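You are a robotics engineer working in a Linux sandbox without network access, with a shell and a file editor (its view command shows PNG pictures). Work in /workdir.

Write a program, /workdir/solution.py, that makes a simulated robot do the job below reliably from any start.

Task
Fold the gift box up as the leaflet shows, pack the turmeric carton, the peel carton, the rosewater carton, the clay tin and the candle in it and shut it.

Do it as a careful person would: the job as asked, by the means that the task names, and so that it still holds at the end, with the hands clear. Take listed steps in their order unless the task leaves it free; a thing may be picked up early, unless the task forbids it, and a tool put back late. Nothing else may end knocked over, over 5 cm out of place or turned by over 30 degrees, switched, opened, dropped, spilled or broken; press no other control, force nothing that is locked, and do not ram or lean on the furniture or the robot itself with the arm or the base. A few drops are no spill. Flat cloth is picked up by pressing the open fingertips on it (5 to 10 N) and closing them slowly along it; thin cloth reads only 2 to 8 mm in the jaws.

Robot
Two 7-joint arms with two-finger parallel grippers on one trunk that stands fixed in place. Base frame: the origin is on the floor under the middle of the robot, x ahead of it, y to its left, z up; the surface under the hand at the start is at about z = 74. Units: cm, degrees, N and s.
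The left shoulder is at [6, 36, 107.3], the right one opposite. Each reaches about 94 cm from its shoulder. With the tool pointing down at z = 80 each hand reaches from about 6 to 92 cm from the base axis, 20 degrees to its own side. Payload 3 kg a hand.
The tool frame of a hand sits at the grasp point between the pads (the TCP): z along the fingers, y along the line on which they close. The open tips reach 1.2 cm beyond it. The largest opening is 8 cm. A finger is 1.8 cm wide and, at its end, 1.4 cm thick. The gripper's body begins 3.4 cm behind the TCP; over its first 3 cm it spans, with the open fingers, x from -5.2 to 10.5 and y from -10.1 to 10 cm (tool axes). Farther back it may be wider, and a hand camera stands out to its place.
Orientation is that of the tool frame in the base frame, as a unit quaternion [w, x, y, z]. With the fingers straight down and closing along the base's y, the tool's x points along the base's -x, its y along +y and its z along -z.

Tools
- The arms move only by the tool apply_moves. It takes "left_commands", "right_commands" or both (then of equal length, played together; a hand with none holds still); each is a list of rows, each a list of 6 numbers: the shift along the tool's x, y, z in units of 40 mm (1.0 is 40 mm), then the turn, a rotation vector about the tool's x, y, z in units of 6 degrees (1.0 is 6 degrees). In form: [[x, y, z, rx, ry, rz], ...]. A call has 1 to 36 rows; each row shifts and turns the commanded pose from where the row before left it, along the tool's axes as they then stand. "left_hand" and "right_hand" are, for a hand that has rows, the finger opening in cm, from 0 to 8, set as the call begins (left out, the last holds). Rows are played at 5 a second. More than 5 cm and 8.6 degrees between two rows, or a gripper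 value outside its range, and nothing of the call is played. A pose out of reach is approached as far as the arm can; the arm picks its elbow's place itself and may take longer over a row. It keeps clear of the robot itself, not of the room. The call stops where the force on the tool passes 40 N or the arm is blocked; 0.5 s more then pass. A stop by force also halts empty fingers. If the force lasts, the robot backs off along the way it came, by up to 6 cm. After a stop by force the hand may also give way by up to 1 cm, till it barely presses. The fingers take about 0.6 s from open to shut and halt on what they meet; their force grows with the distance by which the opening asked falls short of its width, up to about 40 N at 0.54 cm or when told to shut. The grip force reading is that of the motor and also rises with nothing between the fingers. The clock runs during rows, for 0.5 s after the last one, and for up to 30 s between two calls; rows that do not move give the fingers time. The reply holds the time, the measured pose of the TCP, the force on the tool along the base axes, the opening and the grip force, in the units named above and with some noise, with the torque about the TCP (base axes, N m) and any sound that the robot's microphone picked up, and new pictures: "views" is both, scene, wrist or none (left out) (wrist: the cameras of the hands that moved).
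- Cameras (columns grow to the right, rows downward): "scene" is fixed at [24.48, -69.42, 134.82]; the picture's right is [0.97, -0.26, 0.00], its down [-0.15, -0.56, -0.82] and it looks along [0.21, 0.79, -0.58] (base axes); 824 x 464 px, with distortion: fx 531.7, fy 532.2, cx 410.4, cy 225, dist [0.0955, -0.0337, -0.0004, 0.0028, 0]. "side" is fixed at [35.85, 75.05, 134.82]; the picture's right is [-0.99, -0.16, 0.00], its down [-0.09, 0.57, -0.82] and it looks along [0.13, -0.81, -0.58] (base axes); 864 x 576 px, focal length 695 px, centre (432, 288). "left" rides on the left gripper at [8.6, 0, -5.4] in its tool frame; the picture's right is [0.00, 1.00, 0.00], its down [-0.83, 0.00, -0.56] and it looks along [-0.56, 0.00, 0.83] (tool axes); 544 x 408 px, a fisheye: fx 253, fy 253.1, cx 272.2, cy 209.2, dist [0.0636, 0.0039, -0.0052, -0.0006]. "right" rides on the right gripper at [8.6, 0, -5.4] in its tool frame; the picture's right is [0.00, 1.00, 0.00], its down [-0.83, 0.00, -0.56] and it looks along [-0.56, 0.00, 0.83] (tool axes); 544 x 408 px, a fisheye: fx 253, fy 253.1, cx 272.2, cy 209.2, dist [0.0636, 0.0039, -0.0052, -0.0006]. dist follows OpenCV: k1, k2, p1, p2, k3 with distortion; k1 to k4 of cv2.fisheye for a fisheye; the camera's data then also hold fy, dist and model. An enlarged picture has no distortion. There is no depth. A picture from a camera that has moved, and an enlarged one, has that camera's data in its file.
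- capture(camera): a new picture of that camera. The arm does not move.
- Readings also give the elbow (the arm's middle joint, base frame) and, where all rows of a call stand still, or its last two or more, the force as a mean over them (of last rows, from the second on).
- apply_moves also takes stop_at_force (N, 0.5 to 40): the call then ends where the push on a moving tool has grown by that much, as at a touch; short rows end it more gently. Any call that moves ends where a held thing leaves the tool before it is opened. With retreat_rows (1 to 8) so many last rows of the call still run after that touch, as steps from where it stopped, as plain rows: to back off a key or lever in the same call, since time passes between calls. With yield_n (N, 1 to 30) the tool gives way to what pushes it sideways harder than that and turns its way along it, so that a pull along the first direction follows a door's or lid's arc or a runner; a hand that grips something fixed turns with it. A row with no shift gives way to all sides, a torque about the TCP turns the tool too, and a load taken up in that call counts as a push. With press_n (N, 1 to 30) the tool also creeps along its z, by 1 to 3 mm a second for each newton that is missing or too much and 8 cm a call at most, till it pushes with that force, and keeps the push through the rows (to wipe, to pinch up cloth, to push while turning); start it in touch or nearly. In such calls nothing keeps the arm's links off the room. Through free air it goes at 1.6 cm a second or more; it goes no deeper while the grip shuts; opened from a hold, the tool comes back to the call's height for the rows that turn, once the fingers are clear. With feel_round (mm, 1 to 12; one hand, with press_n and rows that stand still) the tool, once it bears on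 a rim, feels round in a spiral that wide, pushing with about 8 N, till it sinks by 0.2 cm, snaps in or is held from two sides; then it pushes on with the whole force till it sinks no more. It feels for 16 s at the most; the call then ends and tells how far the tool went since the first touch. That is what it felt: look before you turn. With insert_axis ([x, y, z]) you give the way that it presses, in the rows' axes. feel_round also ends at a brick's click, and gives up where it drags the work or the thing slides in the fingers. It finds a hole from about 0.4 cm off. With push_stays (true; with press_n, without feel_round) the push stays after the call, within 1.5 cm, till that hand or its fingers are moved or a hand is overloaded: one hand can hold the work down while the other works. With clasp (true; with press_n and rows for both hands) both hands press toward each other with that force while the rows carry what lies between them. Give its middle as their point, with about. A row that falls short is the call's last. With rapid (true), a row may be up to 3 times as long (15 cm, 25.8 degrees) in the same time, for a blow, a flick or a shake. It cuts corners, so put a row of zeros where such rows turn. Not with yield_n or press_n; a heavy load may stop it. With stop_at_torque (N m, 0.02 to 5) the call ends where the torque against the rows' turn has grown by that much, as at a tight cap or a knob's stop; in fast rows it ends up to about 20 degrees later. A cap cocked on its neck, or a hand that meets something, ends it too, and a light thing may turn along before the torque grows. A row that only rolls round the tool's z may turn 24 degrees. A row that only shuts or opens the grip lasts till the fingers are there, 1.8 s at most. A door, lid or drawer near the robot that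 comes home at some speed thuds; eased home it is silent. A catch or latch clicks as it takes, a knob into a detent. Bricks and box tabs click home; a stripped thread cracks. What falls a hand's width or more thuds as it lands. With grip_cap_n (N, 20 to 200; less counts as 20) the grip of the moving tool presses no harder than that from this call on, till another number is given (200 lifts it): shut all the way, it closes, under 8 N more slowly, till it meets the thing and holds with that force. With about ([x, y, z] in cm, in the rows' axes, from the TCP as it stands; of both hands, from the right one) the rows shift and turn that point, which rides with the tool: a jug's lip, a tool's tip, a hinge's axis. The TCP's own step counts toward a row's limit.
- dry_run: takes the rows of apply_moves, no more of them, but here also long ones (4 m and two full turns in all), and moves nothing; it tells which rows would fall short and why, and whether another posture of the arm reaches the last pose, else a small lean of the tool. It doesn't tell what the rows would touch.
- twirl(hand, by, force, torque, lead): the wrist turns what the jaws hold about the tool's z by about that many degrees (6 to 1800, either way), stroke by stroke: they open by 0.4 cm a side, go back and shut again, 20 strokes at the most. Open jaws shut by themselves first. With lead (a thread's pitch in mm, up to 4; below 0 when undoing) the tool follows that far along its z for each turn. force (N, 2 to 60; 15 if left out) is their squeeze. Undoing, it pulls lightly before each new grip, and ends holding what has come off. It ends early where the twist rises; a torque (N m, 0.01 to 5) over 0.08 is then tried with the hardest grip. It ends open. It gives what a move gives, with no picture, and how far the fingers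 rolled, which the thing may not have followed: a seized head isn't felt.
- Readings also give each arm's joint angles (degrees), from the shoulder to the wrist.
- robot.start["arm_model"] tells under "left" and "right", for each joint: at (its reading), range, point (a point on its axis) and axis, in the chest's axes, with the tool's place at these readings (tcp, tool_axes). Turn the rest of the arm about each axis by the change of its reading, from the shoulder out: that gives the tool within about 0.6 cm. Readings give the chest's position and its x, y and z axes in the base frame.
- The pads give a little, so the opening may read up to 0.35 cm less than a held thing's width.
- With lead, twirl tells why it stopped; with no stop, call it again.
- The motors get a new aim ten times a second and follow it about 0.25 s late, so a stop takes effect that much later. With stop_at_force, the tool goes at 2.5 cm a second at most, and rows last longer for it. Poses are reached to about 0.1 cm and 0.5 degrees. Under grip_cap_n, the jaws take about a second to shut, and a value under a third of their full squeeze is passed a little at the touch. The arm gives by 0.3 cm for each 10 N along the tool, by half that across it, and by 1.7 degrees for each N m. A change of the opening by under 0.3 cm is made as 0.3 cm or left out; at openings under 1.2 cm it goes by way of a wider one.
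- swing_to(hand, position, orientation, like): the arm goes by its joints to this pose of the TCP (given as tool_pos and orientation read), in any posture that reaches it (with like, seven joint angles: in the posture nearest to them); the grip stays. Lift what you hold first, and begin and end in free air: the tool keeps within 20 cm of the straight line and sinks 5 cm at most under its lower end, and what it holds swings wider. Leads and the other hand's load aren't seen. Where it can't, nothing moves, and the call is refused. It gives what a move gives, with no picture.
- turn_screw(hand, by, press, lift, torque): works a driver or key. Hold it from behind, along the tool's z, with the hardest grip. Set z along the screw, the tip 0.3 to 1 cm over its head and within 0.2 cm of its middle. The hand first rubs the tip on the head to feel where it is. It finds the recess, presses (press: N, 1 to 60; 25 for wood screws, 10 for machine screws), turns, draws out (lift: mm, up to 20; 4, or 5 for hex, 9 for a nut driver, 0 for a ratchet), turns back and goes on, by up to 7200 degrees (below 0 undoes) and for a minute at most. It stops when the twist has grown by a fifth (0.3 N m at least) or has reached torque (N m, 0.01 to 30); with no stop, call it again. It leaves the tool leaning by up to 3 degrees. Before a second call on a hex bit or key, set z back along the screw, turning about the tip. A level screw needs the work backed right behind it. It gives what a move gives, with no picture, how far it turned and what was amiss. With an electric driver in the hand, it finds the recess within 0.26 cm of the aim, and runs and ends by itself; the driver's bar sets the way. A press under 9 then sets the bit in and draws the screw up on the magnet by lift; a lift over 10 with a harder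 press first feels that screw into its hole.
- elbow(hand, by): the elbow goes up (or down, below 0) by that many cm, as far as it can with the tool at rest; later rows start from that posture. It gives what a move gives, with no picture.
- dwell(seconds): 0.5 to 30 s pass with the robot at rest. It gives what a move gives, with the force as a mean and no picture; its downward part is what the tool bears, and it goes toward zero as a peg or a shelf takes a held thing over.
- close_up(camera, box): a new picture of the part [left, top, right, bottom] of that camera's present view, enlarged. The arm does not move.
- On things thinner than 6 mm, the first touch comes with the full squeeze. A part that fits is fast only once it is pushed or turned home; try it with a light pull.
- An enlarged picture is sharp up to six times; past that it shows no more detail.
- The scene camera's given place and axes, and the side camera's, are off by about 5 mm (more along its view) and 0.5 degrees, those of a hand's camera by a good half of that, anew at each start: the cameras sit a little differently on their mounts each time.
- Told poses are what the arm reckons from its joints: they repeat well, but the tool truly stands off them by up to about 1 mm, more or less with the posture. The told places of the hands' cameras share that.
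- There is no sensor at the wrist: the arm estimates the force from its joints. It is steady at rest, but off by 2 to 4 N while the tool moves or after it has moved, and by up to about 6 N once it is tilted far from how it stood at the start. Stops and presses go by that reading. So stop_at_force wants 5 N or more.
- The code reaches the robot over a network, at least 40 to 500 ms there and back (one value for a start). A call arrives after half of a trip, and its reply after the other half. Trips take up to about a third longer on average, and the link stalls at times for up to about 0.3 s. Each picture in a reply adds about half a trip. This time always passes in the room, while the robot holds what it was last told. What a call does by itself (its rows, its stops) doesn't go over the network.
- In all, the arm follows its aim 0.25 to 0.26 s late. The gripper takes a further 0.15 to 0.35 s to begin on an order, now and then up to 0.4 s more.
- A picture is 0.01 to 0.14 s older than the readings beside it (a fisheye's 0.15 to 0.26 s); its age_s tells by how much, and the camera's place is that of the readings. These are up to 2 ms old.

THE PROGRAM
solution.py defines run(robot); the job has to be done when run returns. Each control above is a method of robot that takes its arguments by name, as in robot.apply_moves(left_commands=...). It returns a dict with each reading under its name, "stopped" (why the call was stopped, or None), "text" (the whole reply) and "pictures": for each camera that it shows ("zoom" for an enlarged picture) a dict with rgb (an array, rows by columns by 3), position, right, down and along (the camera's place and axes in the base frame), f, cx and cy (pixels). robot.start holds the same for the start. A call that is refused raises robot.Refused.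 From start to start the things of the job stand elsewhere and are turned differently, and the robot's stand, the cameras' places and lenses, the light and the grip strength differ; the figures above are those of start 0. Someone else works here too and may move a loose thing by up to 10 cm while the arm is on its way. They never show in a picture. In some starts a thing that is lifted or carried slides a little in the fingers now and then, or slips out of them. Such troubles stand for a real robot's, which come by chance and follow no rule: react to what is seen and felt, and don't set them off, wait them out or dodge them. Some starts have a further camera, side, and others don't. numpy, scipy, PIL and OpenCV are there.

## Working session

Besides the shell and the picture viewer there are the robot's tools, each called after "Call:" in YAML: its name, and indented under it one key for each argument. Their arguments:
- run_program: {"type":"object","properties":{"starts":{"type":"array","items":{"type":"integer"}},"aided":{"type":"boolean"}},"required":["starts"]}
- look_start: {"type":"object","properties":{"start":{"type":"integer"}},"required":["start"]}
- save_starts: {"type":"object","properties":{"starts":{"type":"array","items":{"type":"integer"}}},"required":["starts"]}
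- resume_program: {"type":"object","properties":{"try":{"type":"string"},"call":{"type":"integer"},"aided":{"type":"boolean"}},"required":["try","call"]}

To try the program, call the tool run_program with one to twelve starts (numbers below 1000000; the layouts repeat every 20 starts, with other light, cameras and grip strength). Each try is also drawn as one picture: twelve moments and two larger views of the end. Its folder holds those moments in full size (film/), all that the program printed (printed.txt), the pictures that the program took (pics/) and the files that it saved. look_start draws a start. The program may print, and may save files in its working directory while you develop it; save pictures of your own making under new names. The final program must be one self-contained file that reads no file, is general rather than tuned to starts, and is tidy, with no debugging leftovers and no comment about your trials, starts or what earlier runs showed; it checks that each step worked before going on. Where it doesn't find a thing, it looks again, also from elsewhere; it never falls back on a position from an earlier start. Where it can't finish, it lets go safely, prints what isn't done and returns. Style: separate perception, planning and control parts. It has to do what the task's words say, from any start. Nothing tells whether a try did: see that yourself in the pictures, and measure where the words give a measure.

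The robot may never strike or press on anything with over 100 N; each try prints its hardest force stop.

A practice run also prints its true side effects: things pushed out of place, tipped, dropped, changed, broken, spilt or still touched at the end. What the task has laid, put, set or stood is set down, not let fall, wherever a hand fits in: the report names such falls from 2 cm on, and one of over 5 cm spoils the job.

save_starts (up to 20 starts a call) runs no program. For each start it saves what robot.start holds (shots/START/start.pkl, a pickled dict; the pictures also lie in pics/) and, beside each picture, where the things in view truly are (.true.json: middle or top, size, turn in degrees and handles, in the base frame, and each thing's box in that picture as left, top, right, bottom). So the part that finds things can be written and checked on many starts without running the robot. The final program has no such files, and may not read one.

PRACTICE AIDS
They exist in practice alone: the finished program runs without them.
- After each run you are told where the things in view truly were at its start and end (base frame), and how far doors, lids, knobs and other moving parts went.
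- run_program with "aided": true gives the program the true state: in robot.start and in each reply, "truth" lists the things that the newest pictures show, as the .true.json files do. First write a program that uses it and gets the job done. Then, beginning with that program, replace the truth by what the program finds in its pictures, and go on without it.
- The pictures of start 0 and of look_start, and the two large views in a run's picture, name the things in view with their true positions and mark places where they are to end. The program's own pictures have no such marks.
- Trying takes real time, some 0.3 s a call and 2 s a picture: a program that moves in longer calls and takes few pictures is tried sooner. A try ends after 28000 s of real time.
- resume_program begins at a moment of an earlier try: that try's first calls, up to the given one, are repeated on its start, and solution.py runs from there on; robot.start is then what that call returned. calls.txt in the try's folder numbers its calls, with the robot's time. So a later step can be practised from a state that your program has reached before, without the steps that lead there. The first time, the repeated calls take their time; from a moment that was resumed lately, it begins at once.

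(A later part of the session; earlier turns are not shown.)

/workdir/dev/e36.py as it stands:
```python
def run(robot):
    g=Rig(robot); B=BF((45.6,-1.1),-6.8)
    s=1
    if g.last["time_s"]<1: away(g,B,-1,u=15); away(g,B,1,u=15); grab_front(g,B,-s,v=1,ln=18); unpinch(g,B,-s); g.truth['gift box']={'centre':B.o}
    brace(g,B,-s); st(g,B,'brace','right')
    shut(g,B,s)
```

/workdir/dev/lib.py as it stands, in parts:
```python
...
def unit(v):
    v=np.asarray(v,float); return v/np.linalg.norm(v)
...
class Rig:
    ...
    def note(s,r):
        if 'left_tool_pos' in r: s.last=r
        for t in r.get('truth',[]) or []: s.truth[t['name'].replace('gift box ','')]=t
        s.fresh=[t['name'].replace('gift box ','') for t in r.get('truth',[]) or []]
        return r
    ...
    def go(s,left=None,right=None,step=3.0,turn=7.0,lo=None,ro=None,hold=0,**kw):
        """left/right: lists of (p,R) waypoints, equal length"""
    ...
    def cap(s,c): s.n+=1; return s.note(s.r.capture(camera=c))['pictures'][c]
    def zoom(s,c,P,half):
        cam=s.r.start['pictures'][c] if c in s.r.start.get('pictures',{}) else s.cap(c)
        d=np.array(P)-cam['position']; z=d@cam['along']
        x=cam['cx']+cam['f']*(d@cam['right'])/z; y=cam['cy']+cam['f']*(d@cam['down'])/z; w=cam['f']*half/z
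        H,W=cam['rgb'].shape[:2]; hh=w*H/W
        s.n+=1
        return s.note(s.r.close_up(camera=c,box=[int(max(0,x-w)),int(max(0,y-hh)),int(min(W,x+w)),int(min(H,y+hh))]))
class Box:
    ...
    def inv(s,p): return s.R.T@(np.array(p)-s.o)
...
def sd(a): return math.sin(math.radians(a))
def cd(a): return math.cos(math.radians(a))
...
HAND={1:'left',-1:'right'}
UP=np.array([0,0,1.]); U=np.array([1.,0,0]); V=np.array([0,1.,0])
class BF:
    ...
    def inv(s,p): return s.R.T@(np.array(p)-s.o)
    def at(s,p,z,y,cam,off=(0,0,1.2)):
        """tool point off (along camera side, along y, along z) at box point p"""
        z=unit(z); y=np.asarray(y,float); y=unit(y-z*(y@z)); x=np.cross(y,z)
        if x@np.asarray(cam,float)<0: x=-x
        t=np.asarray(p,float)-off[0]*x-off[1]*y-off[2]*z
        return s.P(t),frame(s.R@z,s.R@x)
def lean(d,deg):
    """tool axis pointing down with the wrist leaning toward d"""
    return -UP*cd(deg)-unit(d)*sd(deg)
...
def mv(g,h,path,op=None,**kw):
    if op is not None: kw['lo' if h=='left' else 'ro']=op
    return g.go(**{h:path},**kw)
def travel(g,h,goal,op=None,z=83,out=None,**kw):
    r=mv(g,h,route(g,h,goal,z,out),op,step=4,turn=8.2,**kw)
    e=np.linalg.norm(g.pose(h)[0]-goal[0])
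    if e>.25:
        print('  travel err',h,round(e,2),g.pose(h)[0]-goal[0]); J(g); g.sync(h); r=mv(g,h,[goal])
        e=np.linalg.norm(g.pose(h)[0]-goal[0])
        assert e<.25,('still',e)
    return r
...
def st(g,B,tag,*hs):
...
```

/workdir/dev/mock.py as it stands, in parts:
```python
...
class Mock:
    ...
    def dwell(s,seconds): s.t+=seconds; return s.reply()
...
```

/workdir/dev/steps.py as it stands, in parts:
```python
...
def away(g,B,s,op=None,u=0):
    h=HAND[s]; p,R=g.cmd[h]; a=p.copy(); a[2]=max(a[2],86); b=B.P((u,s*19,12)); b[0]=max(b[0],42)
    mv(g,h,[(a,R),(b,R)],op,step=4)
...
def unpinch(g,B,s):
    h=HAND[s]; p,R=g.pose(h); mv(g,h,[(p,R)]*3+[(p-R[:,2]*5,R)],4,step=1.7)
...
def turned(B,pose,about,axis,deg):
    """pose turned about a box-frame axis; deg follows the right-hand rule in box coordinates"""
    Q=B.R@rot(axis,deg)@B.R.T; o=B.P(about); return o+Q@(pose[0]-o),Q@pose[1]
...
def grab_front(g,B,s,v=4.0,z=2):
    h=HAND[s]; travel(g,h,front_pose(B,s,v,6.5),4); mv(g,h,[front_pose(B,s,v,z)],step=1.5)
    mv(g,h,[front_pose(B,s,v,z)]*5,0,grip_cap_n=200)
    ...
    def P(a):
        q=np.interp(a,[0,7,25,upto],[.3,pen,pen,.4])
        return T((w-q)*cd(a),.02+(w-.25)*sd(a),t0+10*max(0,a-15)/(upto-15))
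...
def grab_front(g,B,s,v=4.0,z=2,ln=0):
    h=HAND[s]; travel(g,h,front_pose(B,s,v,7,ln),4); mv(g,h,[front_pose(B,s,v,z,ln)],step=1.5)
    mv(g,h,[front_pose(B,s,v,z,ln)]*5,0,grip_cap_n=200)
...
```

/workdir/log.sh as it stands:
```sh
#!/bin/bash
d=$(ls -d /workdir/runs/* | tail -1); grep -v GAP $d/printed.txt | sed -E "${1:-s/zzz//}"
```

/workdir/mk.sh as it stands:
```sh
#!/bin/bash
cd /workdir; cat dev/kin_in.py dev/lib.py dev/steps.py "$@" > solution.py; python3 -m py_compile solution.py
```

```bash
cd /workdir && cat >> dev/steps.py <<'E'
def lid_pose(B,s,b,l,v=3.6,r=None,ln=None,dz=0):
    a=b+l; H=np.array([7.4+4.8*cd(b),.15+4.8*sd(b)]); d=np.array([cd(a),sd(a)]); n=np.array([sd(a),-cd(a)])
    if ln is None: ln=np.interp(a,[50,100,150,175],[4,20,20,18])
    if r is None: r=np.interp(a,[100,165],[11.9,9.6])
    if a<90-ln: q=H+13.9*d+.15*n-(13.9-r)*np.array([sd(ln),cd(ln)])
    else: q=H+r*d+(.15+max(0,1.8*sd(ln-180+a)))*n
    return B.at((q[0],s*v,q[1]+dz),lean(U,ln),V,U,(-.9,0,1.2))
def brace(g,B,s,v=3.3,ln=22,depth=.7):
    h=HAND[s]; P=lambda d:B.at((-7.55,s*v,5.1+d),lean(-U,ln),V,-U,(-.25,0,1.2))
    travel(g,h,P(1.5),6.5,z=84); mv(g,h,[P(0),P(-depth)],step=.5,hold=1)
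E
./mk.sh dev/e36.py && python3 dev/mock.py | tail
```

```text
8 brace; 10 up; 11 l30; 12 l56; 13 l70; 14 l78; 15 l85.5; 16 l90; 17 press; 18 press; 19 lift; 20 lift; 23 end; done
```

Call:
resume_program:
  try: "043_start3"
  call: 221
  aided: true

```text
start 3: the program ran to its end; ended at 722 s after 17 calls; force stops 0; side effects: none; picture: runs/045_start3/film.png
truly, at the start (base frame, cm): gift box middle [45.1, -0.8, 74.1], turned -96.0 degrees; turmeric carton middle [51.7, 15.2, 74.9], turned -16.0 degrees; gift box inside top [45.3, -0.8, 74.3], turned -96.0 degrees; peel carton middle [40.9, 24.1, 74.9], turned 159.0 degrees; rosewater carton middle [50.3, 22.2, 74.9], turned 11.0 degrees; clay tin middle [43.6, -24.2, 74.8], turned 99.0 degrees; candle middle [56.2, -21.9, 74.8], turned -135.0 degrees; gift box left side middle [46.2, 9.8, 74.1], turned to -0.0 degrees (shut 90.0, open 0.0); gift box left front ear middle [36.3, 10.7, 74.1], turned to -0.0 degrees (shut 90.0, open 0.0); gift box left back ear middle [55.9, 8.8, 74.1], turned to 0.0 degrees (shut 90.0, open 0.0); gift box right back ear middle [53.8, -12.2, 74.1], turned to 0.0 degrees (shut 90.0, open 0.0); gift box right side middle [44.1, -11.3, 74.1], turned to -0.0 degrees (shut 90.0, open 0.0); gift box right lid wing middle [63.5, -12.2, 74.1], turned to 0.0 degrees (shut 90.0, open 0.0); gift box right front ear middle [34.2, -10.3, 74.1], turned to -0.0 degrees (shut 90.0, open 0.0); gift box left lid wing middle [65.4, 6.8, 74.1], turned to 0.0 degrees (shut 90.0, open 0.0); gift box front wall middle [35.4, 0.2, 74.1], turned to -0.0 degrees (shut 90.0, open 0.0)
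truly, at the end (base frame, cm): gift box middle [45.5, -1.0, 74.2], turned -96.0 degrees; turmeric carton middle [51.7, 15.2, 74.9], turned -16.0 degrees; gift box inside top [45.7, -1.0, 74.3], turned -96.0 degrees; peel carton middle [40.9, 24.1, 74.9], turned 159.0 degrees; rosewater carton middle [50.3, 22.2, 74.9], turned 11.0 degrees; clay tin middle [43.6, -24.2, 74.8], turned 99.0 degrees; candle middle [56.2, -21.9, 74.8], turned -135.0 degrees; gift box left lid wing middle [53.3, 5.7, 84.5], turned to 95.1 degrees (shut 90.0, open 0.0); gift box right lid wing middle [51.6, -9.3, 84.4], turned to 94.2 degrees (shut 90.0, open 0.0); gift box left side middle [46.4, 7.1, 76.6], turned to 90.1 degrees (shut 90.0, open 0.0); gift box right side middle [44.6, -9.1, 76.6], turned to 90.0 degrees (shut 90.0, open 0.0); gift box left back ear middle [53.3, 3.6, 76.5], turned to 87.4 degrees (shut 90.0, open 0.0); gift box right back ear middle [52.0, -7.2, 76.5], turned to 88.4 degrees (shut 90.0, open 0.0); gift box right front ear middle [37.9, -5.4, 76.6], turned to 89.6 degrees (shut 90.0, open 0.0); gift box lid flap middle [51.0, -1.6, 90.4], turned to 101.7 degrees (shut 90.0, open 0.0); gift box lid middle [54.3, -2.0, 84.6], turned to 52.9 degrees (shut 90.0, open 0.0)
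truly, parts that move: gift box left side turns from 90 (shut) to 0 (open) degrees: -0 at the start, -0 to 90.1 on the way, 90.1 at the end; gift box left front ear turns from 90 (shut) to 0 (open) degrees: -0 at the start, -0 to -0 on the way, -0 at the end; gift box left back ear turns from 90 (shut) to 0 (open) degrees: 0 at the start, 0 to 90 on the way, 87.4 at the end; gift box right back ear turns from 90 (shut) to 0 (open) degrees: 0 at the start, 0 to 88.5 on the way, 88.4 at the end; gift box right side turns from 90 (shut) to 0 (open) degrees: -0 at the start, -0 to 90 on the way, 90 at the end; gift box right lid wing turns from 90 (shut) to 0 (open) degrees: 0 at the start, 0 to 94.3 on the way, 94.2 at the end; gift box right front ear turns from 90 (shut) to 0 (open) degrees: -0 at the start, -0 to 89.7 on the way, 89.6 at the end; gift box left lid wing turns from 90 (shut) to 0 (open) degrees: 0 at the start, 0 to 95.2 on the way, 95.1 at the end
[2 688s] brace: R t(-7.71 -3.27 4.97) e(0.07 0.03 0.66)0 F(-0.6 -6.0 19.0) o6.52 | fw=90 iw=98 lbe=87 llw=95 ls=90 rbe=88 rfe=90 rs=90 wt=81 | box(0.0 0.0 0.1) y-0 t0 
[4 696s] up: L t(5.75 3.59 16.17) e(-0.00 -0.02 0.00)0 F(-0.5 0.2 0.4) o0.0 R t(-7.71 -3.25 4.97) e(0.07 0.05 0.66)0 F(0.8 -5.9 17.7) o6.52 | lid=12 lf=102 rlw=94 bw~91 | box(0.0 0.0 0.2) y-0 t0 
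[5 698s] l30: L t(2.75 3.59 14.48) e(-0.03 -0.01 0.07)0 F(0.8 -0.2 1.2) o0.0 R t(-7.73 -3.22 4.97) e(0.05 0.08 0.66)0 F(0.5 -5.3 17.9) o6.52 | lid=28 bw~92 | box(-0.0 0.1 0.3) y-0 t1 
[6 702s] l56: L t(-0.21 3.63 10.56) e(-0.03 0.03 0.05)0 F(-0.6 0.9 2.0) o0.0 R t(-7.71 -3.20 4.96) e(0.07 0.10 0.65)0 F(1.4 -4.8 18.3) o6.52 | lid=55 bw~91 | box(-0.0 0.1 0.1) y-0 t0 
[7 704s] l70: L t(-0.90 3.60 8.17) e(-0.01 -0.00 0.03)0 F(-0.9 1.1 2.0) o0.0 R t(-7.71 -3.20 4.96) e(0.07 0.10 0.65)0 F(0.8 -4.5 19.0) o6.52 | lid=69 bw~91 | box(-0.0 0.1 0.2) y-0 t0 
[8 706s] l78: L t(-1.11 3.60 7.08) e(-0.04 -0.00 0.08)0 F(-0.6 0.3 2.1) o0.0 R t(-7.71 -3.19 4.96) e(0.07 0.11 0.65)0 F(1.5 -4.7 17.6) o6.52 | lid=77 bw~91 | box(-0.0 0.1 0.2) y-0 t0 
[9 707s] l85.5: L t(-1.28 3.61 6.00) e(-0.01 0.02 0.01)0 F(-0.6 0.5 2.1) o0.0 R t(-7.71 -3.19 4.96) e(0.07 0.11 0.65)0 F(0.9 -4.3 18.6) o6.52 | lbe=90 lid=85 bw~91 | box(-0.0 0.1 0.1) y-0 t0 
[10 708s] l90: L t(-1.33 3.59 5.37) e(0.02 -0.01 -0.01)0 F(-0.1 -0.6 1.4) o0.0 R t(-7.71 -3.19 4.96) e(0.07 0.11 0.65)0 F(1.1 -4.3 18.2) o6.52 | lid=90 bw~91 | box(-0.0 0.1 0.2) y-0 t0 
[11 710s] press: L t(-1.35 3.58 5.17) e(0.00 -0.02 0.04)0 F(-0.3 -0.4 1.7) o0.0 | lid=91 bw~91 | box(-0.0 0.1 0.2) y-0 t0 
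[12 712s] press: L t(-1.34 3.59 5.00) e(0.01 -0.01 0.22)0 F(-1.0 0.6 5.8) o0.0 | lid=93 bw~91 | box(-0.0 0.1 0.1) y-0 t0 
[13 714s] lift: L t(-1.34 3.61 6.43) e(0.01 0.01 0.05)0 F(-0.7 -0.3 -0.5) o0.0 | lid=84 bw~89 | box(-0.0 0.1 0.2) y-0 t0 
[14 717s] lift: L t(-1.34 3.61 19.37) e(-0.00 0.01 -0.01)0 F(-1.1 -0.1 -0.6) o0.0 | lid=53 bw~51 | box(-0.0 0.1 0.2) y-0 t0 
[17 721s] end: | lbe=87 lid=53 bw~52 | box(-0.1 0.1 0.2) y1 t0
```

View /workdir/runs/045_start3/film.png

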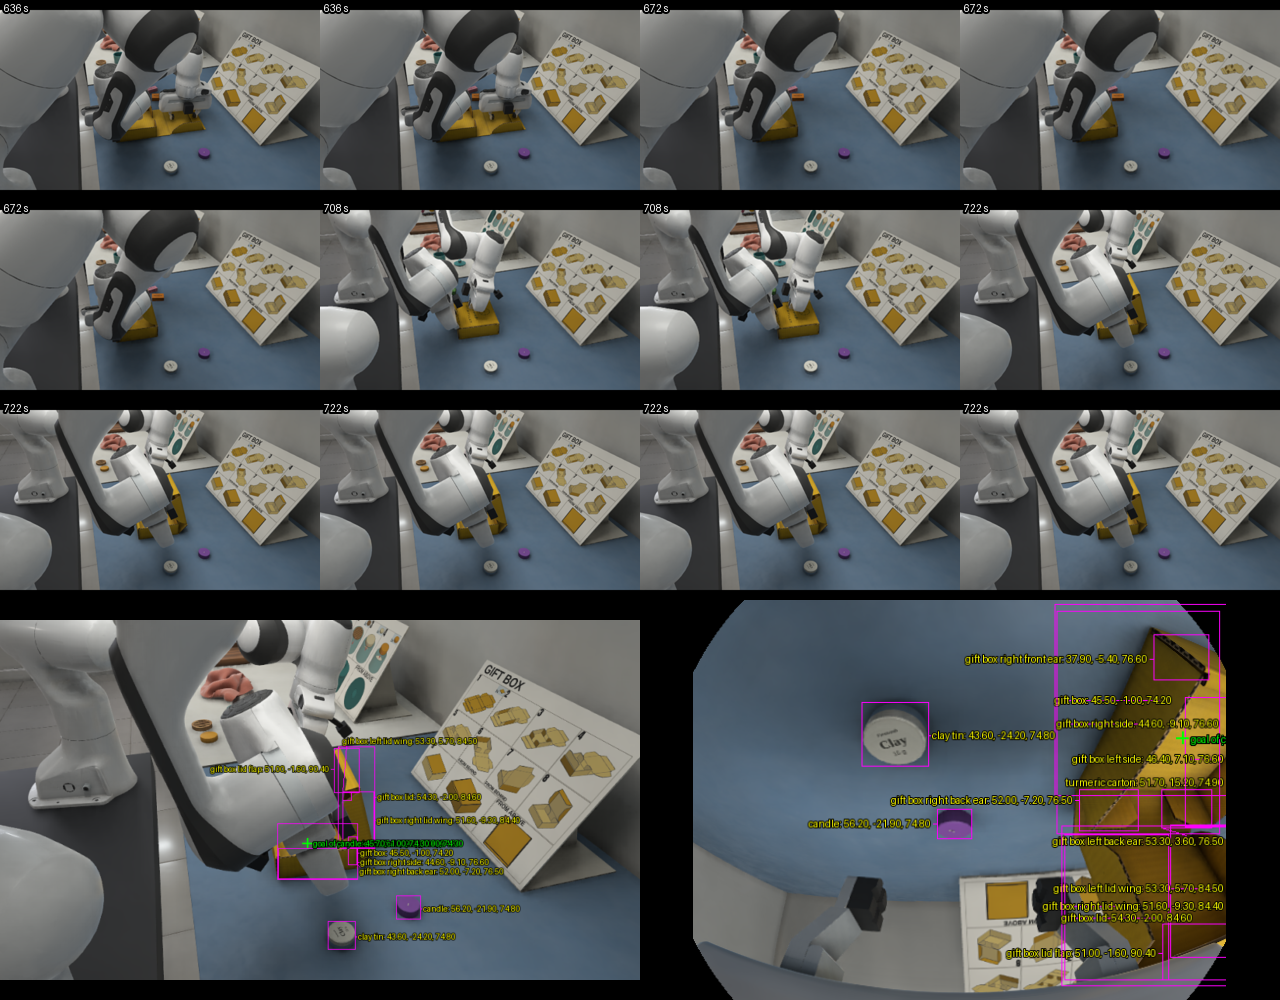

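```bash
cd /workdir && tail -20 runs/045_start3/calls.txt | cut -c1-120; cat > dev/e37.py <<'E'
def run(robot):
    g=Rig(robot); B=BF((45.6,-1.1),-6.8)
    s=1; h='left'
    if g.last["time_s"]<1: away(g,B,-1,u=15); away(g,B,1,u=15); brace(g,B,-s); travel(g,h,lid_pose(B,s,90,90),0)
    L=lambda b,l,**kw:lid_pose(B,s,b,l,**kw)
    mv(g,h,[L(90,90)],hold=1); st(g,B,'start',h)
    away(g,B,-s,u=-8); st(g,B,'free',h)
    for r in(11,12.5):
        mv(g,h,[L(90,90,r=r,v=1)],step=.4,hold=1); st(g,B,f'r{r}',h)
    for dz in(-.3,-.6,-.9,-1.2):
        mv(g,h,[L(90,90,r=12.5,v=1,dz=dz)],step=.1,hold=2); st(g,B,f'press{dz}',h)
    g.zoom('scene',B.P((0,0,4)),14)
    mv(g,h,[L(90,90,r=12.5,v=1,dz=1)],step=.2,hold=2); st(g,B,'lift',h)
    mv(g,h,[L(90,90,r=12.5,v=1,dz=-.5)],step=.2,hold=2)
    for k in range(6): g.note(g.r.dwell(seconds=30)); st(g,B,'dwell',h)
    for dz in(1,3,6,10,14): mv(g,h,[L(90,90,r=10.5,v=1,dz=dz)],step=.5,hold=2); st(g,B,f'lift{dz}',h)
    away(g,B,s); g.cap('scene'); st(g,B,'end')
    g.note(g.r.dwell(seconds=30)); g.cap('scene'); st(g,B,'end')
E
./mk.sh dev/e37.py && python3 dev/mock.py | tail
```

```text
219 677.8 s apply_moves
220 680.0 s apply_moves
221 682.2 s apply_moves
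222 686.1 s apply_moves
223 687.9 s apply_moves
224 692.4 s apply_moves
225 696.3 s apply_moves
226 698.5 s apply_moves
227 701.8 s apply_moves
228 703.9 s apply_moves
229 705.5 s apply_moves
230 707.1 s apply_moves
231 708.5 s apply_moves
232 710.1 s apply_moves
233 712.0 s apply_moves
234 713.8 s apply_moves
235 716.7 s apply_moves
236 718.6 s apply_moves
237 721.4 s apply_moves
238 721.5 s capture
  MOCK unreachable right 0.4 [ 62.  18. -18. 145. -71.  12. 119.]
  MOCK unreachable right 0.4 [ 66.  19. -22. 145. -70.  11. 119.]
  MOCK unreachable right 0.3 [ 70.  21. -26. 145. -69.   9. 119.]
6 start; 7 free;   GAP 0.0 row 4/9 call 8 ['left', array([-2.6, 10.1, -9.8]), 'box', np.int64(0)]Traceback (most recent call last):
  File "/workdir/dev/mock.py", line 41, in <module>
    m['run'](Mock()); print('done')
    ~~~~~~~~^^^^^^^^
  File "/workdir/solution.py", line 645, in run
    mv(g,h,[L(90,90,r=r,v=1)],step=.4,hold=1); st(g,B,f'r{r}',h)
    ~~^^^^^^^^^^^^^^^^^^^^^^^^^^^^^^^^^^^^^^^
  File "/workdir/solution.py", line 233, in mv
    return g.go(**{h:path},**kw)
           ~~~~^^^^^^^^^^^^^^^^^
  File "/workdir/solution.py", line 138, in go
    assert gp[0]>.2
           ^^^^^^^^
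AssertionError
```

```bash
cd /workdir && sed -i "s/    away(g,B,-s,u=-8); st(g,B,'free',h)/    p,R=g.cmd['right']; mv(g,'right',[(p+UP*3,R),(p+UP*5-B.R@V*22,R)]); st(g,B,'free',h)/" dev/e37.py && ./mk.sh dev/e37.py && python3 dev/mock.py | tail
```

```text
  MOCK unreachable right 0.4 [ 62.  18. -18. 145. -71.  12. 119.]
  MOCK unreachable right 0.4 [ 66.  19. -22. 145. -70.  11. 119.]
  MOCK unreachable right 0.3 [ 70.  21. -26. 145. -69.   9. 119.]
6 start;   MOCK unreachable right 0.5 [ 71.   7. -36. 156. -81.  11. 119.]
  MOCK unreachable right 0.9 [ 69.   4. -39. 159. -88.  11. 119.]
  MOCK unreachable right 1.1 [ 67.   1. -42. 161. -95.  11. 119.]
  MOCK unreachable right 1.2 [  66.   -2.  -45.  164. -100.   11.  119.]
  MOCK unreachable right 0.9 [  66.   -6.  -51.  166. -105.   13.  119.]
7 free; 8 r11; 9 r12.5; 10 press-0.3; 11 press-0.6; 12 press-0.9; 13 press-1.2; 15 lift; 16 dwell; 16 dwell; 16 dwell; 16 dwell; 16 dwell; 16 dwell; 17 lift1; 18 lift3; 19 lift6; 20 lift10; 21 lift14; 23 end; 24 end; done
```

Call:
resume_program:
  try: "045_start3"
  call: 231
  aided: true

```text
start 3: the program ran to its end; ended at 961 s after 27 calls; force stops 0; side effects: none; picture: runs/046_start3/film.png
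truly, at the start (base frame, cm): gift box middle [45.1, -0.8, 74.1], turned -96.0 degrees; turmeric carton middle [51.7, 15.2, 74.9], turned -16.0 degrees; gift box inside top [45.3, -0.8, 74.3], turned -96.0 degrees; peel carton middle [40.9, 24.1, 74.9], turned 159.0 degrees; rosewater carton middle [50.3, 22.2, 74.9], turned 11.0 degrees; clay tin middle [43.6, -24.2, 74.8], turned 99.0 degrees; candle middle [56.2, -21.9, 74.8], turned -135.0 degrees; gift box left side middle [46.2, 9.8, 74.1], turned to -0.0 degrees (shut 90.0, open 0.0); gift box left front ear middle [36.3, 10.7, 74.1], turned to -0.0 degrees (shut 90.0, open 0.0); gift box left back ear middle [55.9, 8.8, 74.1], turned to 0.0 degrees (shut 90.0, open 0.0); gift box right back ear middle [53.8, -12.2, 74.1], turned to 0.0 degrees (shut 90.0, open 0.0); gift box right side middle [44.1, -11.3, 74.1], turned to -0.0 degrees (shut 90.0, open 0.0); gift box right lid wing middle [63.5, -12.2, 74.1], turned to 0.0 degrees (shut 90.0, open 0.0); gift box right front ear middle [34.2, -10.3, 74.1], turned to -0.0 degrees (shut 90.0, open 0.0); gift box left lid wing middle [65.4, 6.8, 74.1], turned to 0.0 degrees (shut 90.0, open 0.0); gift box front wall middle [35.4, 0.2, 74.1], turned to -0.0 degrees (shut 90.0, open 0.0)
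truly, at the end (base frame, cm): gift box middle [43.4, -3.3, 74.2], turned -96.0 degrees; turmeric carton middle [51.7, 15.2, 74.9], turned -16.0 degrees; gift box inside top [43.6, -3.3, 74.3], turned -96.0 degrees; peel carton middle [40.9, 24.1, 74.9], turned 159.0 degrees; rosewater carton middle [50.3, 22.2, 74.9], turned 11.0 degrees; clay tin middle [43.6, -24.2, 74.8], turned 99.0 degrees; candle middle [56.2, -21.9, 74.8], turned -135.0 degrees; gift box left lid wing middle [50.3, 3.7, 84.1], turned to 94.7 degrees (shut 90.0, open 0.0); gift box right side middle [42.6, -11.4, 76.6], turned to 89.9 degrees (shut 90.0, open 0.0); gift box left side middle [44.2, 4.8, 76.6], turned to 90.1 degrees (shut 90.0, open 0.0); gift box right lid wing middle [48.8, -11.4, 84.1], turned to 93.9 degrees (shut 90.0, open 0.0); gift box left back ear middle [51.1, 1.5, 76.5], turned to 87.5 degrees (shut 90.0, open 0.0); gift box wall top middle [36.3, -2.6, 79.0], turned to 81.4 degrees (shut 90.0, open 0.0); gift box lid flap middle [47.3, -3.6, 89.9], turned to 101.8 degrees (shut 90.0, open 0.0); gift box lid middle [51.4, -4.0, 84.4], turned to 58.2 degrees (shut 90.0, open 0.0); gift box right back ear middle [50.0, -9.4, 76.5], turned to 88.3 degrees (shut 90.0, open 0.0)
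truly, parts that move: gift box left side turns from 90 (shut) to 0 (open) degrees: -0 at the start, -0 to 90.1 on the way, 90.1 at the end; gift box left front ear turns from 90 (shut) to 0 (open) degrees: -0 at the start, -0 to -0 on the way, -0 at the end; gift box left back ear turns from 90 (shut) to 0 (open) degrees: 0 at the start, 0 to 90 on the way, 87.5 at the end; gift box right back ear turns from 90 (shut) to 0 (open) degrees: 0 at the start, 0 to 88.4 on the way, 88.3 at the end; gift box right side turns from 90 (shut) to 0 (open) degrees: -0 at the start, -0 to 90 on the way, 89.9 at the end; gift box right lid wing turns from 90 (shut) to 0 (open) degrees: 0 at the start, 0 to 94.2 on the way, 93.9 at the end; gift box right front ear turns from 90 (shut) to 0 (open) degrees: -0 at the start, -0 to 89.6 on the way, 89.6 at the end; gift box left lid wing turns from 90 (shut) to 0 (open) degrees: 0 at the start, 0 to 95.2 on the way, 94.7 at the end
rm can: row 9 (row 9: joint 4 at its end (1 is at the shoulder); short by 1.7 cm and 0.0 degrees)']
[3 718s] r11: L t(-2.81 1.02 5.51) e(-0.07 0.02 0.13)0 F(-0.9 0.7 1.5) o0.0 | bw=90 lid=89 | box(-1.3 -2.4 0.1) y-0 t0 
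[4 720s] r12.5: L t(-4.34 0.99 5.48) e(-0.10 -0.01 0.10)0 F(-1.8 0.4 0.9) o0.0 | bw=90 lid=89 | box(-2.7 -2.4 0.1) y2 t0 
[5 721s] press-0.3: L t(-4.30 0.98 5.14) e(-0.06 -0.03 0.06)0 F(-2.1 0.7 1.6) o0.0 | bw=90 lid=92 | box(-2.7 -2.4 0.1) y2 t0 
[6 723s] press-0.6: L t(-4.30 0.99 4.96) e(-0.06 -0.02 0.18)0 F(-3.3 1.8 7.0) o0.0 | bw=90 lid=93 | box(-2.7 -2.4 0.1) y2 t0 
[7 724s] press-0.9: L t(-4.31 0.98 4.93) e(-0.07 -0.02 0.45)1 F(-4.1 2.8 15.2) o0.0 | bw=90 lid=93 | box(-2.7 -2.4 0.1) y2 t0 
[8 726s] press-1.2: L t(-4.20 1.00 4.90) e(0.03 -0.01 0.73)1 F(-5.2 4.7 23.4) o0.0 | bw=89 lid=94 lf=101 | box(-2.7 -2.4 0.1) y2 t0 
[11 730s] lift: L t(-4.31 1.00 6.39) e(-0.07 -0.00 0.01)0 F(-0.0 -1.6 1.3) o0.0 | bw=87 lid=86 rlw=94 | box(-3.0 -2.4 0.1) y2 t0 
[12 763s] dwell: L t(-4.31 0.98 4.96) e(-0.07 -0.02 0.08)0 F(-0.8 -0.3 4.9) o0.0 | bw=88 lid=96 | box(-2.9 -2.5 0.1) y2 t0 
[12 794s] dwell: L t(-4.31 0.97 4.95) e(-0.07 -0.03 0.07)0 F(-0.6 -0.6 4.7) o0.0 | bw=88 lid=96 | box(-2.9 -2.5 0.1) y2 t0 
[12 824s] dwell: L t(-4.30 0.98 4.95) e(-0.06 -0.03 0.07)0 F(-0.4 -0.7 4.5) o0.0 | bw=88 lid=96 | box(-2.9 -2.5 0.1) y2 t0 
[12 855s] dwell: L t(-4.30 0.97 4.95) e(-0.06 -0.04 0.07)0 F(-0.3 -0.6 4.6) o0.0 | bw=88 lid=96 | box(-2.9 -2.5 0.1) y2 t0 
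[12 886s] dwell: L t(-4.30 0.97 4.95) e(-0.06 -0.04 0.07)0 F(-0.2 -0.7 4.4) o0.0 | bw=88 lid=96 | box(-2.9 -2.5 0.1) y2 t0 
[12 916s] dwell: L t(-4.30 0.97 4.95) e(-0.06 -0.04 0.07)0 F(-0.2 -0.5 4.4) o0.0 | bw=88 lid=96 | box(-2.9 -2.5 0.1) y2 t0 
[13 918s] lift1: L t(-2.24 1.03 6.29) e(-0.00 0.03 -0.09)0 F(-0.6 0.4 0.1) o0.0 | bw=87 lid=87 | box(-1.1 -2.4 0.1) y-0 t0 
[14 920s] lift3: L t(-2.27 1.08 8.35) e(-0.04 0.07 -0.03)0 F(-1.1 1.2 -1.0) o0.0 | bw=85 lbe=89 lid=74 | box(-1.7 -2.4 0.1) y1 t0 
[15 923s] lift6: L t(-2.28 0.98 11.37) e(-0.05 -0.02 -0.01)0 F(-2.6 0.3 -0.1) o0.0 | bw=82 lid=63 | box(-1.9 -2.4 0.2) y1 t0 
[16 925s] lift10: L t(-2.22 1.02 15.39) e(0.02 0.02 0.01)0 F(-0.4 0.7 0.2) o0.0 | lbe=88 lid=58 rs=90 bw~96 | box(-1.9 -2.4 0.1) y1 t0 
[17 928s] lift14: L t(-2.25 1.01 19.40) e(-0.01 0.00 0.02)0 F(-1.7 0.4 -1.5) o0.0 | lbe=88 lid=58 bw~75 | box(-1.9 -2.4 0.2) y1 t0 
[19 930s] end: | lid=58 lf=102 bw~75 | box(-1.9 -2.4 0.2) y1 t0 
[20 961s] end: | lid=58 bw~75 | box(-1.9 -2.4 0.2) y1 t0
```

```bash
cd /workdir && cat >> dev/steps.py <<'E'
def chain(b,l):
    """flap hinge (u,z) and lid hinge"""
    H=np.array([7.4+4.8*cd(b),.15+4.8*sd(b)]); return H+13.78*np.array([cd(b+l),sd(b+l)]),H
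def raise_flap(g,B,s,v=2,wait=8):
    h=HAND[s]; k=HAND[-s]; held=g.cmd[k]; tilt=lambda d:turned(B,held,(-7.55,0,0),V,-d)
    X=lambda q,ln,op=8:B.at((q[0],s*v,q[1]),lean(U,ln),U,s*V,(0,op/2,1.2))
    def A(b,l):
        a=b+l; ln=np.interp(a,[20,80],[16,0]); C,H=chain(b,l); d=np.array([cd(a),sd(a)]); n=np.array([sd(a),-cd(a)])
        if a<90-ln: return X(C+3.92*d+.15*n-np.interp(a,[10,50],[1.5,2.2])*np.array([sd(ln),cd(ln)]),ln)
        return X(C+1.7*d+.15*n,ln)
    travel(g,h,X((31,.5),16),8,z=82)
    mv(g,k,[tilt(3.3)],turn=1.5); st(g,B,'tilt',k); print(B.inv(g.truth['lid flap']['centre']))
    mv(g,h,[X((29.45,.5),16)],step=.5); st(g,B,'under',h,k)
    g.go(**{h:[A(5,3),A(7,4)],k:[tilt(1.6),tilt(0)]},step=.5); st(g,B,'down',h,k)
    mv(g,h,[A(b,min(12,b*.5)) for b in np.arange(10,31,4)],step=1.7); st(g,B,'30',h,k)
    mv(g,h,[A(b,12) for b in np.arange(34,91,4)],step=1.7); st(g,B,'90',h,k)
    def G(b,l,f,op=0):
        C,H=chain(b,l); a=b+l+f; q=C+1.2*np.array([cd(a),sd(a)])+(op/2-.3 if op else 0)*np.array([-sd(a),cd(a)])
        return B.at((q[0],s*v,q[1]),lean(U,90-a),U,s*V)
    mv(g,h,[G(90,12,0,8)],turn=4)
    for op in(6,4,2): mv(g,h,[G(90,12,0,op)],op,step=1.2)
    mv(g,h,[G(90,12,0)],.6); g.note(g.r.dwell(seconds=wait)); st(g,B,'straddle',h,k)
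    mv(g,h,[G(b,12,(90-b)*1.28) for b in np.arange(86,53,-4)]); st(g,B,'fold',h,k)
    mv(g,h,[G(b,12,(90-b)*1.28) for b in np.arange(50,21,-4)]); st(g,B,'fold',h,k)
    mv(g,h,[G(b,10,f) for b,f in zip(np.linspace(22,43,8),np.linspace(87,48,8))]); st(g,B,'back',h,k)
    p,R=g.cmd[h]; mv(g,h,[(p,R)]*3+[(p-R[:,2]*5,R)],4,step=1.5); st(g,B,'off',h)
def side_brace(g,B,s,u=-3,ln=24,depth=1.2,pitch=10):
    h=HAND[s]; z=unit(lean(s*V,ln)+U*sd(pitch))
    P=lambda d:B.at((u,s*8.3,5.0+d),z,U,s*V,(-.45,4,1.2))
    travel(g,h,P(1.5),8,z=84); mv(g,h,[P(0),P(-depth)],step=.5,hold=1)
def tuck(g,B,s,a_rest=52):
    h=HAND[s]; k=HAND[-s]
    def L(b,l,r=11.5,v=0,ln=0):
        a=b+l; C,H=chain(b,l); d=np.array([cd(a),sd(a)]); n=np.array([sd(a),-cd(a)])
        q=C+.15*n+np.array([0,r-13.78]) if a<90 else H+r*d+.15*n
        return B.at((q[0],s*v,q[1]),lean(U,ln),U,s*V,(0,4,1.2))
    def T(b,a,ua,rf=2.3,v=-3.3):
        C,H=chain(b,a-b); Aq=np.array([ua,C[1]-math.sqrt(rf*rf-(ua+.15-C[0])**2)])
        d=np.array([cd(a),sd(a)]); n=np.array([sd(a),-cd(a)]); w=Aq-H-.15*n
        r=w@d-math.sqrt(64-(w@n)**2); q=H+r*d+.15*n; ln=math.degrees(math.asin((Aq[1]-q[1])/8))
        return B.at((q[0],s*v,q[1]),lean(U,ln),U,s*V,(0,4,1.2))
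    p,R=L(a_rest-8,8,15); travel(g,h,(p+B.R@U*2,R),8,z=97)
    mv(g,h,[L(b,12,np.interp(b,[55,90],[14.8,12.2])) for b in np.arange(42,91,4)],step=1.5); st(g,B,'up',h,k)
    mv(g,h,[L(90,l,np.interp(l,[12,50],[12.2,11.5]),np.interp(l,[12,50],[0,-3.3])) for l in np.arange(16,69,4)],step=1.5); st(g,B,'68',h,k)
    mv(g,h,[T(89,158,-7.3)],step=.5); st(g,B,'touch',h,k)
    mv(g,h,[T(86,158,u) for u in(-6.8,-6.3,-5.75)],step=.3); st(g,B,'flap',h,k); g.zoom('scene',B.P((0,0,4)),14)
    mv(g,h,[T(86,a,u) for a,u in((160,-5.8),(162,-5.9),(164,-5.95),(166,-6.1),(167.5,-6.2))],step=.3); st(g,B,'in',h,k)
    mv(g,h,[L(87,82,7.6,-3.3,5)],step=.3); st(g,B,'rel',h,k)
    mv(g,h,[L(88,l,7.6,-3.3,5) for l in(84,87,90,92,93.5)],step=.3,hold=1); st(g,B,'down',h,k)
    p,R=g.cmd[h]; mv(g,h,[(p+UP*2,R)],step=.4,hold=1); st(g,B,'lift',h,k)
    mv(g,h,[(p+UP*9,R)],step=1.5); st(g,B,'lift',h,k)
    away(g,B,s); away(g,B,-s); g.cap('scene'); st(g,B,'end')
    g.note(g.r.dwell(seconds=20)); g.zoom('scene',B.P((0,0,4)),14); st(g,B,'end')
E
cat > dev/e38.py <<'E'
def run(robot):
    g=Rig(robot); B=BF((37.65,-.15),-6.8)
    s=1
    if g.last["time_s"]<1: away(g,B,-1,u=15); away(g,B,1,u=15); grab_front(g,B,-s,v=1,ln=18); g.truth['lid flap']={'centre':B.o}
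    raise_flap(g,B,s)
    away(g,B,s,u=15); unpinch(g,B,-s); g.cap('scene'); st(g,B,'packed')
    side_brace(g,B,-s); st(g,B,'brace',HAND[-s])
    tuck(g,B,s)
E
./mk.sh dev/e38.py && python3 dev/mock.py | tail -30
```

```text
7 tilt; [0. 0. 0.]
8 under; 9 down; 10 30; 11 90;   LINK (2.6, 'L8.13', 'L6.2') 12
  LINK (2.6, 'L8.13', 'L6.2') 13
  LINK (2.7, 'L8.13', 'L6.2') 14
  LINK (2.8, 'L8.13', 'L6.2') 15
16 straddle; 17 fold; 18 fold; 19 back; 20 off; 23 packed;   MOCK unreachable right 1.6 [ -2.  27.  52. 170.  23. -33. -61.]
  MOCK unreachable right 2.1 [  1.  28.  49. 170.  21. -33. -60.]
  MOCK unreachable right 2.5 [  3.  28.  45. 170.  19. -33. -58.]
  MOCK unreachable right 2.9 [  6.  29.  42. 169.  17. -33. -57.]
  MOCK unreachable right 3.2 [  8.  29.  39. 169.  15. -33. -55.]
  MOCK unreachable right 3.5 [ 11.  30.  37. 169.  13. -33. -54.]
  MOCK unreachable right 3.8 [ 13.  30.  34. 169.  12. -33. -52.]
  MOCK unreachable right 3.7 [ 14.  30.  32. 169.  10. -33. -51.]
25 brace; 27 up; 28 68;   GAP 0.9 row 0/9 call 29 ['right', array([ -4.,  -4., -10.]), 'box', np.int64(2)]
29 touch; 30 flap;   GAP 0.7 row 8/9 call 32 ['right', array([-5.2,  1.6, -4.6]), 'box', np.int64(0)]
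32 in;   GAP 0.7 row 0/6 call 33 ['right', array([ -4.,  -4., -10.]), 'box', np.int64(2)]
33 rel;   GAP 0.7 row 8/9 call 34 ['right', array([-5.2,  1.6, -4.6]), 'box', np.int64(0)]
34 down;   GAP 0.9 row 0/6 call 35 ['right', array([ -4.,  -4., -10.]), 'box', np.int64(2)]
35 lift; 36 lift;   MOCK unreachable right 0.8 [-10.   3.  51. 174. -16. -22. -24.]
39 end; 40 end; done
```

```bash
cd /workdir && cat > dev/e38.py <<'E'
def run(robot):
    g=Rig(robot); B=BF((37.65,-.15),-6.8)
    s=1
    if g.last["time_s"]<1: away(g,B,-1,u=15); away(g,B,1,u=15); grab_front(g,B,-s,v=1,ln=18); g.truth['lid flap']={'centre':B.o}
    raise_flap(g,B,s,v=3)
    away(g,B,s,u=15)
    p,R=g.cmd['right']; mv(g,'right',[(p+B.R@U*9,R)],step=1); B=BF(B.P((9,0,0)),B.deg)
    unpinch(g,B,-s); g.cap('scene'); st(g,B,'packed')
    side_brace(g,B,-s); st(g,B,'brace',HAND[-s])
    tuck(g,B,s)
E
sed -i 's/v=-3.3/v=-2.8/; s/,-3.3/,-2.8/g' dev/steps.py
./mk.sh dev/e38.py && python3 dev/mock.py | tail -30
```

```text
7 tilt; [0. 0. 0.]
8 under; 9 down; 10 30; 11 90; 16 straddle; 17 fold; 18 fold; 19 back; 20 off; 24 packed; 26 brace; 28 up; 29 68; 30 touch; 31 flap; 33 in; 34 rel; 35 down; 36 lift; 37 lift; 40 end; 41 end; done
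```

Call:
resume_program:
  try: "043_start3"
  call: 197
  aided: true

```text
start 3: the program ran to its end; ended at 695 s after 40 calls; force stops 0; side effects: none; picture: runs/047_start3/film.png
truly, at the start (base frame, cm): gift box middle [45.1, -0.8, 74.1], turned -96.0 degrees; turmeric carton middle [51.7, 15.2, 74.9], turned -16.0 degrees; gift box inside top [45.3, -0.8, 74.3], turned -96.0 degrees; peel carton middle [40.9, 24.1, 74.9], turned 159.0 degrees; rosewater carton middle [50.3, 22.2, 74.9], turned 11.0 degrees; clay tin middle [43.6, -24.2, 74.8], turned 99.0 degrees; candle middle [56.2, -21.9, 74.8], turned -135.0 degrees; gift box left side middle [46.2, 9.8, 74.1], turned to -0.0 degrees (shut 90.0, open 0.0); gift box left front ear middle [36.3, 10.7, 74.1], turned to -0.0 degrees (shut 90.0, open 0.0); gift box left back ear middle [55.9, 8.8, 74.1], turned to 0.0 degrees (shut 90.0, open 0.0); gift box right back ear middle [53.8, -12.2, 74.1], turned to 0.0 degrees (shut 90.0, open 0.0); gift box right side middle [44.1, -11.3, 74.1], turned to -0.0 degrees (shut 90.0, open 0.0); gift box right lid wing middle [63.5, -12.2, 74.1], turned to 0.0 degrees (shut 90.0, open 0.0); gift box right front ear middle [34.2, -10.3, 74.1], turned to -0.0 degrees (shut 90.0, open 0.0); gift box left lid wing middle [65.4, 6.8, 74.1], turned to 0.0 degrees (shut 90.0, open 0.0); gift box front wall middle [35.4, 0.2, 74.1], turned to -0.0 degrees (shut 90.0, open 0.0)
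truly, at the end (base frame, cm): gift box middle [46.6, -1.1, 74.1], turned -97.0 degrees; turmeric carton middle [51.7, 15.2, 74.9], turned -16.0 degrees; gift box inside top [46.8, -1.1, 74.3], turned -97.0 degrees; peel carton middle [40.9, 24.1, 74.9], turned 159.0 degrees; rosewater carton middle [50.3, 22.2, 74.9], turned 11.0 degrees; clay tin middle [43.6, -24.2, 74.8], turned 99.0 degrees; candle middle [56.2, -21.9, 74.8], turned -135.0 degrees; gift box left side middle [47.6, 7.0, 76.6], turned to 90.1 degrees (shut 90.0, open 0.0); gift box right side middle [45.7, -9.2, 76.6], turned to 90.1 degrees (shut 90.0, open 0.0); gift box left back ear middle [54.4, 3.5, 76.5], turned to 86.4 degrees (shut 90.0, open 0.0); gift box right back ear middle [53.1, -7.4, 76.5], turned to 87.9 degrees (shut 90.0, open 0.0); gift box wall top middle [39.6, -0.3, 79.0], turned to 81.5 degrees (shut 90.0, open 0.0); gift box inner wall middle [40.0, -0.4, 76.7], turned to 97.6 degrees (shut 90.0, open 0.0); gift box left lid wing middle [65.4, 4.3, 79.1], turned to 95.1 degrees (shut 90.0, open 0.0); gift box right lid wing middle [63.7, -10.7, 79.1], turned to 94.2 degrees (shut 90.0, open 0.0); gift box front wall middle [39.2, -0.3, 76.6], turned to 89.5 degrees (shut 90.0, open 0.0)
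truly, parts that move: gift box left side turns from 90 (shut) to 0 (open) degrees: -0 at the start, -0 to 90.1 on the way, 90.1 at the end; gift box left front ear turns from 90 (shut) to 0 (open) degrees: -0 at the start, -0 to -0 on the way, -0 at the end; gift box left back ear turns from 90 (shut) to 0 (open) degrees: 0 at the start, 0 to 86.4 on the way, 86.4 at the end; gift box right back ear turns from 90 (shut) to 0 (open) degrees: 0 at the start, 0 to 87.9 on the way, 87.9 at the end; gift box right side turns from 90 (shut) to 0 (open) degrees: -0 at the start, -0 to 90.1 on the way, 90.1 at the end; gift box right lid wing turns from 90 (shut) to 0 (open) degrees: 0 at the start, 0 to 94.2 on the way, 94.2 at the end; gift box right front ear turns from 90 (shut) to 0 (open) degrees: -0 at the start, -0 to 89.6 on the way, 89.6 at the end; gift box left lid wing turns from 90 (shut) to 0 (open) degrees: 0 at the start, 0 to 95.2 on the way, 95.1 at the end
7 3.02 17.78) e(0.09 0.02 0.04)0 F(0.1 0.3 0.1) o0.6 R t(-7.09 -1.24 1.79) e(0.00 -0.02 0.02)0 F(1.2 -1.4 0.1) o0.92 |  | box(0.0 0.1 0.2) y-0 t0 
[13 629s] fold: L t(22.76 3.01 10.68) e(0.11 0.01 -0.00)0 F(0.3 1.1 0.1) o0.6 R t(-7.09 -1.25 1.79) e(0.00 -0.03 0.02)0 F(0.8 -1.6 0.0) o0.94 | lid=19 lf=1 bw~4 | box(0.0 0.1 0.2) y-0 t0 
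[14 631s] back: L t(19.11 3.08 15.65) e(0.13 0.08 0.05)0 F(0.5 0.5 -0.1) o0.6 R t(-7.09 -1.25 1.79) e(0.00 -0.03 0.02)0 F(1.5 -1.5 0.0) o0.92 | lid=19 bw~4 | box(0.0 0.1 0.2) y-0 t0 
[15 634s] off: L t(18.12 3.02 20.62) e(0.10 0.02 0.11)0 F(-0.2 0.6 0.2) o4.0 | bw=4 | box(0.0 0.1 0.2) y-0 t0 
[19 641s] packed: | iw=98 | box(-0.0 0.1 0.1) y-0 t0 
[21 645s] brace: R t(-6.89 -8.24 4.01) e(0.02 0.18 1.01)2 F(0.0 -0.3 28.5) o7.99 |  | box(-0.0 0.1 0.2) y-0 t0 
[23 651s] up: L t(1.09 -0.01 16.98) e(0.08 -0.01 0.07)0 F(-0.3 1.3 0.6) o7.99 R t(-6.88 -8.26 4.01) e(0.03 0.16 1.01)2 F(2.5 -1.8 27.0) o7.99 | bw=4 | box(-0.0 0.1 0.2) y-0 t0 
[24 654s] 68: L t(-7.11 -2.77 9.43) e(0.10 0.03 0.03)0 F(-0.0 -0.7 0.1) o7.99 R t(-6.87 -8.26 4.01) e(0.04 0.17 1.01)2 F(1.9 -0.6 26.7) o7.99 | bw=4 | box(-0.0 0.1 0.2) y-0 t0 
[25 657s] touch: L t(-3.25 -2.74 8.39) e(0.08 0.06 0.07)0 F(-1.7 -0.1 -0.5) o7.99 R t(-6.88 -8.26 4.01) e(0.04 0.17 1.01)2 F(0.1 -0.7 27.7) o7.99 | bw=4 | box(-0.0 0.1 0.2) y-0 t0 
[26 659s] flap: L t(-1.69 -2.74 7.66) e(0.06 0.07 0.07)0 F(-1.2 0.1 -0.9) o7.99 R t(-6.87 -8.27 4.01) e(0.04 0.16 1.01)2 F(1.3 -2.2 27.4) o7.99 | bw=4 | box(-0.0 0.1 0.2) y-0 t0 
[29 662s] in: L t(-2.19 -2.77 6.14) e(0.02 0.03 0.11)0 F(-0.0 0.2 -0.2) o7.99 R t(-6.87 -8.26 4.01) e(0.04 0.17 1.01)2 F(1.0 -1.2 28.6) o7.99 | bw=4 | box(-0.0 0.1 0.2) y-0 t0 
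[30 664s] rel: L t(-3.76 -2.76 6.99) e(0.00 0.04 0.11)0 F(-0.6 1.1 -0.4) o7.99 R t(-6.87 -8.26 4.01) e(0.04 0.17 1.01)2 F(1.2 -2.0 29.6) o7.99 | bw=4 | box(-0.0 0.1 0.2) y-0 t0 
[31 666s] down: L t(-3.95 -2.76 5.35) e(0.07 0.04 0.11)0 F(-0.4 1.5 0.7) o7.99 R t(-6.86 -8.27 4.01) e(0.05 0.16 1.01)2 F(1.8 -1.1 28.0) o7.99 | bw=4 | box(-0.0 0.1 0.2) y-0 t0 
[32 668s] lift: L t(-3.94 -2.73 7.28) e(0.07 0.07 0.04)0 F(-0.8 1.0 -1.3) o7.99 R t(-6.86 -8.26 4.01) e(0.05 0.17 1.01)2 F(2.0 -1.0 27.9) o7.99 | bw=4 | box(-0.0 0.1 0.2) y-0 t0 
[33 670s] lift: L t(-3.94 -2.78 14.34) e(0.08 0.02 0.10)0 F(-0.6 -0.1 -0.3) o7.99 R t(-6.86 -8.26 4.01) e(0.05 0.17 1.01)2 F(2.1 -1.0 27.4) o7.99 | bw=4 | box(-0.0 0.1 0.2) y-0 t0 
[36 674s] end: | rlw=94 | box(-0.0 0.1 0.1) y-0 t0 
[38 695s] end: |  | box(-0.0 0.1 0.1) y-0 t0
```

```bash
cd /workdir && ./log.sh | head -12 | cut -c1-260
```

```text
[2 599s] tilt: R t(-7.21 -1.19 1.82) e(-0.02 0.03 0.03)0 F(1.8 -2.1 1.0) o0.92 | fw=90 iw=99 llw=95 ls=90 rfe=90 rs=90 wt=81 bw~11 | box(-0.1 0.0 0.6) y-0 t3 
[27.94  0.06  1.6 ]
[3 601s] under: L t(25.76 3.04 1.66) e(0.15 0.04 0.05)0 F(1.4 -0.9 0.1) o7.99 R t(-7.26 -1.20 1.82) e(-0.07 0.02 0.03)0 F(0.1 -2.1 1.9) o0.94 |  bw~11 | box(-0.1 0.0 0.6) y-0 t3 
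[4 602s] down: L t(25.48 3.08 3.65) e(0.17 0.08 0.04)0 F(1.7 1.0 -1.0) o7.99 R t(-7.17 -1.22 1.79) e(-0.08 -0.01 0.02)0 F(-1.6 -0.2 1.4) o0.92 | lid=5 bw~5 | box(-0.1 0.0 0.2) y-0 t0 
[5 605s] 30: L t(20.59 3.10 12.99) e(0.08 0.10 0.03)0 F(2.1 0.3 -0.3) o7.99 R t(-7.10 -1.23 1.78) e(-0.01 -0.01 0.01)0 F(-0.7 -0.3 0.3) o0.92 | lid=30 lf=3 bw~15 | box(0.0 0.1 0.2) y1 t0 
[6 609s] 90: L t(0.42 3.02 20.15) e(0.09 0.02 0.03)0 F(0.7 -0.2 0.1) o7.99 R t(-7.09 -1.25 1.78) e(0.00 -0.03 0.01)0 F(2.0 1.7 1.4) o0.92 | bw=4 lbe=86 rbe=88 | box(0.0 0.1 0.2) y-0 t0 
[11 624s] straddle: L t(4.35 3.02 19.70) e(0.06 0.03 0.09)0 F(0.3 1.7 -0.5) o0.6 R t(-7.09 -1.24 1.79) e(0.00 -0.02 0.02)0 F(1.1 0.0 1.2) o0.92 | bw=4 | box(0.0 0.1 0.2) y-0 t0 
[12 627s] fold: L t(15.47 3.02 17.78) e(0.09 0.02 0.04)0 F(0.1 0.3 0.1) o0.6 R t(-7.09 -1.24 1.79) e(0.00 -0.02 0.02)0 F(1.2 -1.4 0.1) o0.92 |  | box(0.0 0.1 0.2) y-0 t0 
[13 629s] fold: L t(22.76 3.01 10.68) e(0.11 0.01 -0.00)0 F(0.3 1.1 0.1) o0.6 R t(-7.09 -1.25 1.79) e(0.00 -0.03 0.02)0 F(0.8 -1.6 0.0) o0.94 | lid=19 lf=1 bw~4 | box(0.0 0.1 0.2) y-0 t0 
[14 631s] back: L t(19.11 3.08 15.65) e(0.13 0.08 0.05)0 F(0.5 0.5 -0.1) o0.6 R t(-7.09 -1.25 1.79) e(0.00 -0.03 0.02)0 F(1.5 -1.5 0.0) o0.92 | lid=19 bw~4 | box(0.0 0.1 0.2) y-0 t0 
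[15 634s] off: L t(18.12 3.02 20.62) e(0.10 0.02 0.11)0 F(-0.2 0.6 0.2) o4.0 | bw=4 | box(0.0 0.1 0.2) y-0 t0 
[19 641s] packed: | iw=98 | box(-0.0 0.1 0.1) y-0 t0 
```

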